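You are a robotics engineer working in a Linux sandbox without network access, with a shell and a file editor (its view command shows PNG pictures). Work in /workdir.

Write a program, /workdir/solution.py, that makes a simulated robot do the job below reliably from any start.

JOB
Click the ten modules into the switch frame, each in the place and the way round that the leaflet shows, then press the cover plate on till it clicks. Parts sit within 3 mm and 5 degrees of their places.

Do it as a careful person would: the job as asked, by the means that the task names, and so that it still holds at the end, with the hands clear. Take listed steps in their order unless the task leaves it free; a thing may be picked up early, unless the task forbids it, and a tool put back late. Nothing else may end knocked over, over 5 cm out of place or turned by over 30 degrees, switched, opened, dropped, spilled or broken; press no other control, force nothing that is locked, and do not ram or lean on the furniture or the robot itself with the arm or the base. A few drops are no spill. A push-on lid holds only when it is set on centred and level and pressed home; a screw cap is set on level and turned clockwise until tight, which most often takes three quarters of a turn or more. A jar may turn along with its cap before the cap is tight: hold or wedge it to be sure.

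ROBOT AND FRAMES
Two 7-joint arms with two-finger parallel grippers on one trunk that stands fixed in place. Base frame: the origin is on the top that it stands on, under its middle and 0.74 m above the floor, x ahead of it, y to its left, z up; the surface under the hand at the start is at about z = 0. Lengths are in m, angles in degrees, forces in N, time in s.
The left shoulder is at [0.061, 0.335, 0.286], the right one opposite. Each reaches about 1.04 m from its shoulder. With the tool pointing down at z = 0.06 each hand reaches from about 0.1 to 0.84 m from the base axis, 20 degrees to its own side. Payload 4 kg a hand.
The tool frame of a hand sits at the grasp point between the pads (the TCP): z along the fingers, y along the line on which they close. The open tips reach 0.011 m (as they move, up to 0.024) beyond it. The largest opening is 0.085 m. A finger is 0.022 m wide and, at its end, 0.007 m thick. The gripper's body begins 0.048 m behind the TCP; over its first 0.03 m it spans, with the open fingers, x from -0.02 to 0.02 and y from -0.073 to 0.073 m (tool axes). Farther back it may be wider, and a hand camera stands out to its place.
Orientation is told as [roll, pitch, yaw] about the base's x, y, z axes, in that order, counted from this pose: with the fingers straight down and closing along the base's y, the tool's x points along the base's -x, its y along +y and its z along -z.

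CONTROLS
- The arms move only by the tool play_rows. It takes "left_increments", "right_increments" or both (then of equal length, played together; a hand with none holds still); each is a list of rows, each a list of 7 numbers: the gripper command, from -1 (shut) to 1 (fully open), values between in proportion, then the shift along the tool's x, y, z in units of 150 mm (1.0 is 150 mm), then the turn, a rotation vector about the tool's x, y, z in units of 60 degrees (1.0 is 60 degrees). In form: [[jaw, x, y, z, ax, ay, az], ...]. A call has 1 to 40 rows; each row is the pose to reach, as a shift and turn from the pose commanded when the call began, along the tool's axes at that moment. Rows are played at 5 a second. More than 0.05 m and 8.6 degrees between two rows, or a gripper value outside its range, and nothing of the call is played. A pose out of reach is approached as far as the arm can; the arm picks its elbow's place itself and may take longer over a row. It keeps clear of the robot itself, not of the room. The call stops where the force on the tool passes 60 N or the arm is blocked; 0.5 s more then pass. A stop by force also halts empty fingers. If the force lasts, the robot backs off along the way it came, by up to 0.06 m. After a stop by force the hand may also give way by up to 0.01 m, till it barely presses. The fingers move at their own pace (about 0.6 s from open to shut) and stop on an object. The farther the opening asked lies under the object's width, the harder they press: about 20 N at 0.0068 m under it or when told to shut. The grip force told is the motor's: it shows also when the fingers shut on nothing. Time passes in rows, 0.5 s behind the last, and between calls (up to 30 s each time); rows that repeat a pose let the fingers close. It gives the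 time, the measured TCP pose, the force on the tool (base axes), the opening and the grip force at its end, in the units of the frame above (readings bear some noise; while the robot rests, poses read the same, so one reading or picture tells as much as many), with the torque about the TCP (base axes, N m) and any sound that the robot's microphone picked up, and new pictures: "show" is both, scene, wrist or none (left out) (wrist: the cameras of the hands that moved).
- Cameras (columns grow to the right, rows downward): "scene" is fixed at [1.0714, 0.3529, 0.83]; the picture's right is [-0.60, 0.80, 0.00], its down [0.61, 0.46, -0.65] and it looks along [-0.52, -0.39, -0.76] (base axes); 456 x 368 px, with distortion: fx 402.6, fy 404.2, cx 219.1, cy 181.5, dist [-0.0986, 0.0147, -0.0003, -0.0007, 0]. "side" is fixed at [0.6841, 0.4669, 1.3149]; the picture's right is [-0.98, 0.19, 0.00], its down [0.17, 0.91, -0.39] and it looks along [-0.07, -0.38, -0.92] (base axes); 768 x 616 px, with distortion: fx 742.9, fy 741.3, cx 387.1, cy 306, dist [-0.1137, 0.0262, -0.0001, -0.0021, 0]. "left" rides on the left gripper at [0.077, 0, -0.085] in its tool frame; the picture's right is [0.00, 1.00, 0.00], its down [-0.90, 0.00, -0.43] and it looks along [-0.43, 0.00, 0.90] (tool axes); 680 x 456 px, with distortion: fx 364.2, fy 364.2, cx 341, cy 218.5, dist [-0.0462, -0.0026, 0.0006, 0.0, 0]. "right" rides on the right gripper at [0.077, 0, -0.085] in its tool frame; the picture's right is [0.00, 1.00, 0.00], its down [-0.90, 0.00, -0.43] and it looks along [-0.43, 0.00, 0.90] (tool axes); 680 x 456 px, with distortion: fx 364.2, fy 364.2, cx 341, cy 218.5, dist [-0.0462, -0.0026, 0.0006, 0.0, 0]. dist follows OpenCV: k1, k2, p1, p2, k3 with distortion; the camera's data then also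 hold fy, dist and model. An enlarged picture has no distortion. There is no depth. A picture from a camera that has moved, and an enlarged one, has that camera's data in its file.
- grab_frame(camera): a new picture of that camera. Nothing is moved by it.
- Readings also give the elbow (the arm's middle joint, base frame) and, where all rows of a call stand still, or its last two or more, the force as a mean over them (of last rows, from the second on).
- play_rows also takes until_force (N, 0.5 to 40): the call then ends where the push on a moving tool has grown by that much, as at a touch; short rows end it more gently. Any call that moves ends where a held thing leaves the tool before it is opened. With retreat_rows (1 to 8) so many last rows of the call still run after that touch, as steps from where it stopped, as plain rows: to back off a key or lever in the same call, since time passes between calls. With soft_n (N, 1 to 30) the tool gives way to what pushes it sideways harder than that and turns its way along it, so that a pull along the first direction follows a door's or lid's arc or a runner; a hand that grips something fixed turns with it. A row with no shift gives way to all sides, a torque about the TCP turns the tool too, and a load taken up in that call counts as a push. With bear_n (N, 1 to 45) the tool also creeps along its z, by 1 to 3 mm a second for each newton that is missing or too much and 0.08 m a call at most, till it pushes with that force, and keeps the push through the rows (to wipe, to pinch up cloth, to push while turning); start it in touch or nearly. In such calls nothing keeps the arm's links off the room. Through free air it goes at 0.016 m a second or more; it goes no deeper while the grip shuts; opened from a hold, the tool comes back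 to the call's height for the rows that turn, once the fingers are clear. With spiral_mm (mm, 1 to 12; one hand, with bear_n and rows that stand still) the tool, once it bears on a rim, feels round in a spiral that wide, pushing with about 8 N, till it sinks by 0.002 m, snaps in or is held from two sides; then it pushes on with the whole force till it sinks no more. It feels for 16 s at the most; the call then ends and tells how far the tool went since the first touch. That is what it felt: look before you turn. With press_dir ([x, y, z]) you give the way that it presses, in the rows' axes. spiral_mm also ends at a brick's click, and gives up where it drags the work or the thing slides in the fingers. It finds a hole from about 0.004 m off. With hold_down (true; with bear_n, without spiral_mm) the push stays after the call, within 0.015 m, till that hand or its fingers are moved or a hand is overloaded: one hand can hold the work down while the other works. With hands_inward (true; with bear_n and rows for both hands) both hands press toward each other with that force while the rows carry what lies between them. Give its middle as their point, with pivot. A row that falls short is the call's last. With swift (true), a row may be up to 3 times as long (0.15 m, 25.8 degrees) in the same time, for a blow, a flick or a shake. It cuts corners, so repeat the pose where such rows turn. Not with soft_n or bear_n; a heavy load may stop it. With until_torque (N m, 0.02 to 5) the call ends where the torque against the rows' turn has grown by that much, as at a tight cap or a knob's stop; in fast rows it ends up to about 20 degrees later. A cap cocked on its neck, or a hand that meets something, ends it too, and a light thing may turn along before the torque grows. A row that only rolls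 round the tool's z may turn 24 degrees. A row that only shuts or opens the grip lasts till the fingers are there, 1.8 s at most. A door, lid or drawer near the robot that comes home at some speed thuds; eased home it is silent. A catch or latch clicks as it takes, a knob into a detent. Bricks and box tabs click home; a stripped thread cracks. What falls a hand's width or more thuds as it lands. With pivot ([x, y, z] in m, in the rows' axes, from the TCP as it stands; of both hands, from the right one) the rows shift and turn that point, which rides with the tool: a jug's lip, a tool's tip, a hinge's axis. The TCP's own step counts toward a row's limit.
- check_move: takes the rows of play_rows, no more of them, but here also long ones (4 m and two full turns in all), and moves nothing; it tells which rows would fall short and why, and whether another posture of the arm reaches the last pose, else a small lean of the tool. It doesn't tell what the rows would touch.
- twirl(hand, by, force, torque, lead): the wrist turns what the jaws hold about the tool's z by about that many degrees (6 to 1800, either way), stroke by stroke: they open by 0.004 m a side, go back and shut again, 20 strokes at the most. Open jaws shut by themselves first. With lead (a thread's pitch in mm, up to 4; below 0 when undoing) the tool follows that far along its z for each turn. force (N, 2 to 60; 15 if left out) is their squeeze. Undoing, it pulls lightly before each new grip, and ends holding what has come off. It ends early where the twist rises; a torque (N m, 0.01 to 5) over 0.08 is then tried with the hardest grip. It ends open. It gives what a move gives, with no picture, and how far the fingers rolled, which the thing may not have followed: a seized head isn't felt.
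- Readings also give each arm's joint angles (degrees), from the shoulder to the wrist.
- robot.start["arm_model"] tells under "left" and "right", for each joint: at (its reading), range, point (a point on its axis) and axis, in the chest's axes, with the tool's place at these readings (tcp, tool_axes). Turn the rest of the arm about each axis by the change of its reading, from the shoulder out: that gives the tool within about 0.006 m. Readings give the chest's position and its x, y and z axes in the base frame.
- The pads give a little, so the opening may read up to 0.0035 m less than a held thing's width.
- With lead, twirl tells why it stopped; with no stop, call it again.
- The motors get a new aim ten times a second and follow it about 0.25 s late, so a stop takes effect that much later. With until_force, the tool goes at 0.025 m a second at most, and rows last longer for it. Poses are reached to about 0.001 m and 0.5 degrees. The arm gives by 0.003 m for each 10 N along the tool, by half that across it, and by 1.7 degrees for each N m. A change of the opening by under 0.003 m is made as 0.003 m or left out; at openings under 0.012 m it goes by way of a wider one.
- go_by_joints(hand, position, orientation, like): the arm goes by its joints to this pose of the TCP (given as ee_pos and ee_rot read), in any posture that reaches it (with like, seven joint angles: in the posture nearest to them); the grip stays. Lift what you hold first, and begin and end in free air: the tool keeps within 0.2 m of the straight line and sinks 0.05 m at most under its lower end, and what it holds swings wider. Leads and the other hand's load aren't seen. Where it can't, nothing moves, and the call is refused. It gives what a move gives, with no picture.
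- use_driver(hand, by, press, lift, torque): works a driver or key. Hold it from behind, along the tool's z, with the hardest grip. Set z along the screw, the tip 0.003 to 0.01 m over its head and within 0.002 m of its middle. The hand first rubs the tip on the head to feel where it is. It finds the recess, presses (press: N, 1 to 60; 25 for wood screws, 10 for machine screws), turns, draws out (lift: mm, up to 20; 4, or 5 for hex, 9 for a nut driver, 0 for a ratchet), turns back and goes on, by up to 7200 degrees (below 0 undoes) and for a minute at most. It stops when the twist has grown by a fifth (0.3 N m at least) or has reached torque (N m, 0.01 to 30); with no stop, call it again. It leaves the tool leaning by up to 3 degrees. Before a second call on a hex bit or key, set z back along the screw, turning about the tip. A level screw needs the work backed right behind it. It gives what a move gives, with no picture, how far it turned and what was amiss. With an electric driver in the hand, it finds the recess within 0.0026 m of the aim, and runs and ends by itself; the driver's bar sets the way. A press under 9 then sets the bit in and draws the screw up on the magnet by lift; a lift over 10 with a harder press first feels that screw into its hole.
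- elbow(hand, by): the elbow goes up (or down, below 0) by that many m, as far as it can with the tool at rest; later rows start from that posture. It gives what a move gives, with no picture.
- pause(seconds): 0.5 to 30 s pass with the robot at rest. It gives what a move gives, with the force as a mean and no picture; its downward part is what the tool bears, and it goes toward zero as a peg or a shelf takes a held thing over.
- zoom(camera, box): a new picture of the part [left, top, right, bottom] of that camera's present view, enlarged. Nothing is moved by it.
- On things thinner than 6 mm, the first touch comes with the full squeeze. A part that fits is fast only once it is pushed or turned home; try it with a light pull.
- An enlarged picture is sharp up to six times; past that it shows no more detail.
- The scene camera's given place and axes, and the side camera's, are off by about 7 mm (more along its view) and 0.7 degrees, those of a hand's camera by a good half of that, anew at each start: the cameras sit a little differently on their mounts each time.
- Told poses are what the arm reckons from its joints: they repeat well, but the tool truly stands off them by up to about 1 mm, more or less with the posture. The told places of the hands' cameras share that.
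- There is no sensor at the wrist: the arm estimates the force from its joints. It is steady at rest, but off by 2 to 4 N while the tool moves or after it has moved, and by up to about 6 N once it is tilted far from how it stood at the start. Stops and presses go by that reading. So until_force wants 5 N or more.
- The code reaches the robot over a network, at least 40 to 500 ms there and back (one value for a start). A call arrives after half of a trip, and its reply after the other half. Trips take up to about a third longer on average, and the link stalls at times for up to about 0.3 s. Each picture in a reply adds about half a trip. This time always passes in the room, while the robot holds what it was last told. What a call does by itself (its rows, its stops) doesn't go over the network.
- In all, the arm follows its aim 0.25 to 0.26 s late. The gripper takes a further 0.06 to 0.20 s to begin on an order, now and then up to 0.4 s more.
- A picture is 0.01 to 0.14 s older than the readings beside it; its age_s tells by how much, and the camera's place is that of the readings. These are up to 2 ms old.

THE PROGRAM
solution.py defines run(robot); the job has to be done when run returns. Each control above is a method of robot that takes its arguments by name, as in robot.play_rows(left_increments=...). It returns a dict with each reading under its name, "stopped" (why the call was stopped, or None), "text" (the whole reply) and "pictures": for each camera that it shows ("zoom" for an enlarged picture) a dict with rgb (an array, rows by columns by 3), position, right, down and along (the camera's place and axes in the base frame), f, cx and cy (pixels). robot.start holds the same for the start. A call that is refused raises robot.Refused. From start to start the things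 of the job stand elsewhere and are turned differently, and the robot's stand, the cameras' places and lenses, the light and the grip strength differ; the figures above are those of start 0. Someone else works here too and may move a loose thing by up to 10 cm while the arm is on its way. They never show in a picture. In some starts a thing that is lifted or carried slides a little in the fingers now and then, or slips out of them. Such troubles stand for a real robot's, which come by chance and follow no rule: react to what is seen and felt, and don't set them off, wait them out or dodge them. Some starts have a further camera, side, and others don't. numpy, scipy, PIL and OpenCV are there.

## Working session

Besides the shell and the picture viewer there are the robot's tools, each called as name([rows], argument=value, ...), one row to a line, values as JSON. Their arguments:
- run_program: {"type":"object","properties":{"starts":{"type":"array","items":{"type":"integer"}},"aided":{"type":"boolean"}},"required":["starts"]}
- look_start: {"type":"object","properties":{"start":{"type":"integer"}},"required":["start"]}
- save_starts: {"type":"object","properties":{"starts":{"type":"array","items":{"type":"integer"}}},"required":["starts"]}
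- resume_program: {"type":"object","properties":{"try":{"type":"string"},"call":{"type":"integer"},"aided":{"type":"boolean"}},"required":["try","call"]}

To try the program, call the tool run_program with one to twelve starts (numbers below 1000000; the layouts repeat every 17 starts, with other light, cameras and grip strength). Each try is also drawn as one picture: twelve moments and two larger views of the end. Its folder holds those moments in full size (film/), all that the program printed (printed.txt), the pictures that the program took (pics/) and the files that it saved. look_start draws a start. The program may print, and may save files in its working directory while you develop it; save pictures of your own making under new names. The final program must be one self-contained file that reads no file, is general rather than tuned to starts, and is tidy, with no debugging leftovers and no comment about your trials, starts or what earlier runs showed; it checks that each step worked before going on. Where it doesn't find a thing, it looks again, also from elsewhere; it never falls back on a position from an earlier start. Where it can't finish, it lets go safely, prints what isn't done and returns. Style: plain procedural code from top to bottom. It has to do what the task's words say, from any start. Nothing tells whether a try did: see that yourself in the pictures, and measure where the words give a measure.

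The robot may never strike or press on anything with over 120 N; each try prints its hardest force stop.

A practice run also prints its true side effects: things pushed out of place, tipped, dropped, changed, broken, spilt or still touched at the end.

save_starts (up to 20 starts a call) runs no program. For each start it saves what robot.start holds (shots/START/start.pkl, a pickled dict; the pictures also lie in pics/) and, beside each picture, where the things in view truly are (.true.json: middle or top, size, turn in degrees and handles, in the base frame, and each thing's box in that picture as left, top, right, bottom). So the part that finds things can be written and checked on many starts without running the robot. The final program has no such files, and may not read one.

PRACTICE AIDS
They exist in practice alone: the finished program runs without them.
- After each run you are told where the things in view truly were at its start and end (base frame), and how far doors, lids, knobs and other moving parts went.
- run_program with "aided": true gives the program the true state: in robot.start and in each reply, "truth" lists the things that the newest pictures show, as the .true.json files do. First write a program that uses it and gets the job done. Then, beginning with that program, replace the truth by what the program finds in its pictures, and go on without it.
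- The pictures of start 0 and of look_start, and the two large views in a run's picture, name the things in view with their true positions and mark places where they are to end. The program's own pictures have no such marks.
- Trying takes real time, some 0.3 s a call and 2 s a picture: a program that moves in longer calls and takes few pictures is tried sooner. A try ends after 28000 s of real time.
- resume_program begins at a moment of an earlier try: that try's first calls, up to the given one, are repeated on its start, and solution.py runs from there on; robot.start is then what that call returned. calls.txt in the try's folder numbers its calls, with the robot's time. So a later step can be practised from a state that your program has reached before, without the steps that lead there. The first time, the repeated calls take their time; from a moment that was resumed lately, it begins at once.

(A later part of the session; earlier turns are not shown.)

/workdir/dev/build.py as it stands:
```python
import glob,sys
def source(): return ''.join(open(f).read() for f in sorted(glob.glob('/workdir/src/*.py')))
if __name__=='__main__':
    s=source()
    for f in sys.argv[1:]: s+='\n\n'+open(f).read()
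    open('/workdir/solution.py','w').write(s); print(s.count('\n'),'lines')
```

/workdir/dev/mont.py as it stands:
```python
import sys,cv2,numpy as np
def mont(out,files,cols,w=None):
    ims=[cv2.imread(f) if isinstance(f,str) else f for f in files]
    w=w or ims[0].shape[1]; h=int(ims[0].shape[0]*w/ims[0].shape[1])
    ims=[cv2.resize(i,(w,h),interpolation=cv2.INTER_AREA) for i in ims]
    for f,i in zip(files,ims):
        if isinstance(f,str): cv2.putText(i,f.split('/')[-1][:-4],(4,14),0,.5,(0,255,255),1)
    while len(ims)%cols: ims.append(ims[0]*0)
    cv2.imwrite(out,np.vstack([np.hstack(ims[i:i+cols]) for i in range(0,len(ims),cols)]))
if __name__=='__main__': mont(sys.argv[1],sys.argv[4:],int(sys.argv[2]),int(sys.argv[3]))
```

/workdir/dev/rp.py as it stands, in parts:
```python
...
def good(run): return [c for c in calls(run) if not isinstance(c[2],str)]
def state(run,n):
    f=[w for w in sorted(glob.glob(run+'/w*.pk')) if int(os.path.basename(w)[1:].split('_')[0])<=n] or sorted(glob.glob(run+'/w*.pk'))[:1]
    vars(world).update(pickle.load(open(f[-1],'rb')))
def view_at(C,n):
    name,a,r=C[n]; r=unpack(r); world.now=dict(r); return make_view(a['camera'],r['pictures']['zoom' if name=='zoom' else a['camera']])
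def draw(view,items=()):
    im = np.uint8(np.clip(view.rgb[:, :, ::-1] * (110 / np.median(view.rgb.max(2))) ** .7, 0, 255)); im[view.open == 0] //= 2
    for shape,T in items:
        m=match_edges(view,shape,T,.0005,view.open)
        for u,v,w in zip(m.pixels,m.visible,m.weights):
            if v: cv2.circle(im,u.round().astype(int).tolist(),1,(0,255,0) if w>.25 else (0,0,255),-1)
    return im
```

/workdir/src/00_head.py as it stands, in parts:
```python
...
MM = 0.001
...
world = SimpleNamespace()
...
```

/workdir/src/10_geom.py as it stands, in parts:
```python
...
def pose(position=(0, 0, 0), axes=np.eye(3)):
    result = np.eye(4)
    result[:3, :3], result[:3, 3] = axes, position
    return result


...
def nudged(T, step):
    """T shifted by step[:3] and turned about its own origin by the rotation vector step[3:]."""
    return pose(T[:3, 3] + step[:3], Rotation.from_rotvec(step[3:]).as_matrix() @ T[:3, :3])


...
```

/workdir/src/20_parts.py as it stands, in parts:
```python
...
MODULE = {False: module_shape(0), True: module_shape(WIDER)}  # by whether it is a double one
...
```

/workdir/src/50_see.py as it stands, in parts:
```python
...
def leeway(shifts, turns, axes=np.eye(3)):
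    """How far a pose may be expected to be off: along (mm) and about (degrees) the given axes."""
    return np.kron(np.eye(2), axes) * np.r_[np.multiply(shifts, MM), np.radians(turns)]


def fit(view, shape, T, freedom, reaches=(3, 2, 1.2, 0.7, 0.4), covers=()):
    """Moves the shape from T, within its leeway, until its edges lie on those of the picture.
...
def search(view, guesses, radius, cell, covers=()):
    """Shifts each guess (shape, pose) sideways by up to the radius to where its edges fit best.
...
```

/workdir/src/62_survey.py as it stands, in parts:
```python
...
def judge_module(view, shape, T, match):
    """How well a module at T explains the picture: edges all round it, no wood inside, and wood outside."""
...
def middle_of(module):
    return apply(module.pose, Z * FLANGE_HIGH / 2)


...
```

```bash
cd /workdir && sed -n 160,175p runs/009_start16/log.txt | cut -c1-170; grep -E "cal |flat" runs/009_start16/log.txt; cat > dev/t1.py <<'E'
from rp import *
import __main__; __main__.SimpleNamespace=SimpleNamespace
run='runs/009_start16'; C=good(run); state(run,91); v=view_at(C,91)
print(repr(C[26][2].get('heard')))
m=min(world.modules,key=lambda m:np.linalg.norm(middle_of(m)[:2]-[.28,.08])); print(m.pose[:3,3],m.way)
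shape=MODULE[False]; ims=[draw(v,[(shape,m.pose)])]
for zl in (.6,1.5,3):
    turns = [nudged(m.pose, np.radians([0, 0, 0, 0, 0, yaw])) for yaw in range(-12, 13, 4)]
    s,T0=max(search(v, [(shape, T) for T in turns], .012, 0.8 * MM), key=lambda result: result[0])
    for T in (m.pose,T0):
        T,match=fit(v,shape,T,leeway((3,3,zl),(.3,.3,4))); print(zl,(T-m.pose)[:3,3]*1e3,judge_module(v,shape,T,match))
    ims.append(draw(v,[(shape,T)]))
from mont import mont; mont('/tmp/m.png',ims,2,600)
E
python3 dev/t1.py
```

```text
[151 349s] travel right (158.5 203.6 87.7 | 150.0 20.0) q [ 73.  43.   7.  90. -34.  49. 105.] dq 3.2
[152 349s] held: slip [-0.21  0.47 -0.49] [-0.  -0.3  0.1] score 2.00 gap 0.0444 1
[153 351s]  slide {'rest': 1} [-0.2 -0.5 -0.4] z 42.6 F [0.0, 0.0, -1.3] gap 0.0444
[154 353s] play_rows stopped in row 6 (right hand): the force on the tool changed by as muc []
[154 353s]  slide {'step': 0.004, 'until_force': 7} [0.4 0.2 2.8] z 30.3 F [-0.4, -0.3, 0.1] gap 0.0444
[155 354s]  slide {'gap': 0.0596, 'rest': 0} False z 30.3 F [-0.5, -0.3, -0.5] gap 0.0595
[156 356s]  slide {'step': 0.012, 'rest': 1} [ 0.3 -0.3  0.1] z 86.4 F [-0.1, 1.7, -0.9] gap 0.0595
[156 356s] plan_move None/side (131.0 220.0 8.9 | -30.0 84.6) right tilt 50 w 0.0446 gap 0.06 cost 4.8 -> upright (464.0 56.0 0.0 | -30.0 0.0)
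[157 359s]  slide {'gap': 0.0596, 'rest': 0} False z 86.2 F [-0.1, 1.7, -0.9] gap 0.0595
[157 359s] vias 1
[159 363s] travel right (208.7 175.1 64.5 | -30.0 50.0) q [ 30.  59. -29.  90. -32.  50. 125.] dq 0.8
[160 363s] again None/side (131.4 219.3 8.9 | -30.0 84.6) judged [(0.99, 0.75), (0.99, 0.75)]
[161 365s]  slide {'rest': 1} [-0.4 -0.3  0. ] z 48.5 F [-2.4, 0.7, -1.7] gap 0.0595
[162 368s]  slide {'step': 0.005, 'until_force': 8} [ 0.2  0.9 -0.3] z 25.7 F [-3.8, -0.1, -1.3] gap 0.0595
[163 370s]  slide {'gap': 0, 'rest': 0} False z 25.9 F [-3.7, -0.1, -1.0] gap 0.0444
[164 371s]  slide {'step': 0.012, 'rest': 0} [-0.1 -0.5  0.3] z 86.2 F [-4.2, 1.5, -2.1] gap 0.0444
[5 18s] flat ('(357.2 244.1 44.2 | 45.1 0.3)', 0.99)
[7 30s] flat ('(345.4 245.8 44.6 | 45.1 0.4)', 0.99)
[9 34s] flat ('(353.5 249.6 44.8 | 45.0 0.5)', 0.93)
[11 45s] flat ('(355.5 236.5 45.3 | 45.2 0.5)', 0.99)
[13 49s] flat ('(349.6 234.7 45.2 | 45.0 0.5)', 0.98)
[13 49s] cal left (351.3 241.9 48.4 | 44.9 0.0) [-6.04 -3.49 -5.48] [-0.42  0.01  0.23]
[16 56s] flat ('(357.9 246.1 47.3 | 45.1 0.3)', 0.96)
[19 70s] flat ('(348.2 244.5 46.4 | 45.1 0.3)', 0.99)
[21 75s] flat ('(355.5 246.9 48.4 | 45.2 0.2)', 1.0)
[23 89s] flat ('(358.1 243.2 48.6 | 45.2 0.2)', 0.97)
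[26 93s] flat ('(354.2 237.7 44.5 | 45.0 0.5)', 1.0)
[26 93s] cal right (353.1 242.1 48.3 | 44.9 0.0) [ 0.75 -1.81 -4.11] [ 0.44 -0.25  0.11]
[31 105s] flat ('(546.0 418.8 26.2 | 30.3 0.5)', 0.93)
None
[0.34541408 0.0634906  0.00899208] side
0.6 [0. 0. 0.] (0.0, 0.0)
0.6 [-9.18869933 -3.02603621 -0.        ] (0.0, 0.0)
1.5 [0. 0. 0.] (0.0, 0.0)
1.5 [-9.18869933 -3.02603621 -0.        ] (0.0, 0.0)
3 [0. 0. 0.] (0.0, 0.0)
3 [-9.18869933 -3.02603621 -0.        ] (0.0, 0.0)
```

```bash
cd /workdir && sed -n 72,92p runs/009_start16/log.txt | cut -c1-170; sed -i 's/m=min(world.modules.*/m=SimpleNamespace(pose=flat_pose(0.2315,0.1115,0,0))/' dev/t1.py; grep -n "module near" runs/009_start16/log.txt | cut -c1-220
```

```text
[71 179s]  slide {'step': 0.012, 'rest': 1} [-0.2  0.5  0.3] z 87.9 F [1.5, 0.9, -0.9] gap 0.0595
[71 179s] plan_move None/side (257.4 48.5 8.9 | -210.0 84.6) right tilt -30 w 0.0446 gap 0.06 cost 3.7 -> upright (68.0 196.0 0.0 | 180.0 0.0)
[72 180s]  slide {'gap': 0.0596, 'rest': 0} False z 87.6 F [1.6, 0.8, -0.8] gap 0.0595
[73 184s] travel right (200.3 81.4 79.9 | 150.0 30.0) q [94. 44.  7. 97. 26. 57. 45.] dq 1.9
[74 184s] again None/side (256.8 48.8 9.4 | -209.8 84.5) judged [(1.0, 0.77), (1.0, 0.77)]
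[75 185s]  slide {'rest': 1} [-0.  -0.6  0.2] z 59.1 F [0.4, -0.2, 0.2] gap 0.0595
[76 188s]  slide {'step': 0.005, 'until_force': 8} [-0.1  0.3 -0.4] z 28.1 F [1.3, 0.2, 0.3] gap 0.0595
[77 190s]  slide {'gap': 0, 'rest': 0} False z 28.0 F [1.2, 1.0, 0.4] gap 0.0444
[78 192s]  slide {'step': 0.012, 'rest': 0} [-0.3 -0.9  0.6] z 88.6 F [1.5, 1.3, 0.7] gap 0.0444
[78 192s] vias 1
[80 200s] travel right (83.6 196.0 97.6 | 0.0 54.6) q [ 65.  61.   6.  73. -51.  85. 142.] dq 4.1
[81 200s] held: slip [-0.07 -0.16 -1.03] [-0.   0.3 -0. ] score 1.86 gap 0.0444 1
[82 202s]  slide {'rest': 1} [-0.1  0.2 -0.4] z 51.8 F [-3.4, 1.2, -0.6] gap 0.0444
[83 204s]  slide {'step': 0.004, 'until_force': 7} [0.3 0.4 0.8] z 37.5 F [-4.4, 0.2, 0.0] gap 0.0444
[84 205s]  slide {'gap': 0.0596, 'rest': 0} False z 37.2 F [-4.1, 0.6, -1.0] gap 0.0595
[85 207s]  slide {'step': 0.012, 'rest': 1} [-0.1 -0.7 -0.4] z 71.6 F [-4.6, 0.6, 0.2] gap 0.0595
[86 207s] again None/upright (68.4 196.6 0.0 | -179.8 0.1) judged [(0.98, 0.8), (0.98, 0.8)]
[86 207s] plan_move None/side (195.9 146.5 8.9 | -41.4 84.6) right tilt 50 w 0.0446 gap 0.06 cost 4.5 -> upright (264.0 -12.0 0.0 | -30.0 0.0)
[87 210s]  slide {'gap': 0.0596, 'rest': 0} False z 71.7 F [-4.0, 0.5, 0.2] gap 0.0595
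[87 210s] vias 2
[90 216s] travel right (263.3 87.2 64.5 | -41.4 50.0) q [ 22.  53. -19. 104. -46.  49. 142.] dq 2.1
34:[33 109s] module near [0.124 0.114] (False, 'side', array([125.3, 117.5,  10.3]), '(140.0 122.2 8.8 | -162.3 84.5)') judged [(0.92, 0.69), (0.44, 0.53), (0.22, 0.67)]
36:[35 112s] module near [0.21  0.136] (False, 'side', array([207.5, 136.3,  10.3]), '(195.9 146.5 8.9 | -41.4 84.6)') judged [(0.68, 0.79), (0.2, 0.51), (-0.25, 0.67)]
38:[37 115s] module near [0.332 0.07 ] (False, 'side', array([332.2,  71.4,  10.5]), '(345.4 63.5 9.0 | -210.9 84.6)') judged [(1.0, 0.74), (0.46, 0.69), (0.57, 0.47)]
40:[39 118s] module near [ 0.38  -0.014] (False, 'side', array([377.7, -11.4,  10.4]), '(385.9 1.7 9.0 | -122.1 84.6)') judged [(1.0, 0.7), (0.52, 0.69), (0.56, 0.46)]
42:[41 122s] module near [0.396 0.104] (False, 'side', array([392.1, 102.6,  10.5]), '(377.1 99.1 9.0 | 13.2 84.6)') judged [(1.0, 0.68), (0.59, 0.7), (0.61, 0.47)]
44:[43 126s] module near [0.505 0.139] (False, 'side', array([500.8, 140.5,  10.4]), '(489.6 151.1 9.0 | -43.6 84.6)') judged [(1.0, 0.76), (0.4, 0.7), (0.56, 0.47)]
46:[45 129s] module near [0.568 0.198] (True, 'upright', array([560. , 199.9,  15.9]), '(560.0 199.9 0.4 | 101.2 0.0)') judged [(1.0, 0.8), (1.0, 0.8), (0.68, 0.56)]
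51:[52 141s] module near [ 0.068 -0.097] (True, 'upright', array([ 71.6, -96.9,  15.7]), '(71.6 -96.9 0.2 | 144.9 0.0)') judged [(1.0, 0.8), (1.0, 0.8), (0.82, 0.6)]
53:[54 144s] module near [0.164 0.012] (False, 'side', array([163.7,  11.8,  10.5]), '(164.4 27.2 9.0 | -92.5 84.6)') judged [(1.0, 0.75), (0.53, 0.7), (0.58, 0.51)]
55:[56 148s] module near [ 0.31  -0.366] None judged [(-0.57, 0.54), (-0.65, 0.48), (-0.65, 0.47)]
57:[58 152s] module near [ 0.396 -0.208] (False, 'side', array([ 406.5, -201.8,   10.5]), '(416.4 -213.6 9.0 | -230.2 84.6)') judged [(1.0, 0.79), (0.57, 0.76), (0.67, 0.58)]
```

```bash
cd /workdir && sed -i 's/m=SimpleNamespace(pose=flat_pose(0.2315,0.1115,0,0))/m=min(world.modules,key=lambda m:np.linalg.norm(middle_of(m)[:2]-[.2075,.136]))/' dev/t1.py; python3 dev/t1.py
```

```text
None
0.6 [ 3.23416129 -1.42577936 -0.12429571] (0.47363554363762694, 0.7848101265822784)
0.6 [ 3.27945899 -1.44661648 -0.06592433] (0.4684074366283426, 0.781012658227848)
1.5 [ 3.18418076 -1.37383661 -0.26559701] (0.47356500045910166, 0.7848101265822784)
1.5 [ 3.25214405 -1.42218497 -0.13763873] (0.4682546343613646, 0.781012658227848)
3 [ 2.93247978 -1.16860041 -0.81343823] (0.4792721602076332, 0.7848101265822784)
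3 [ 3.240364   -1.41257045 -0.16724773] (0.47330145834360204, 0.781012658227848)
```

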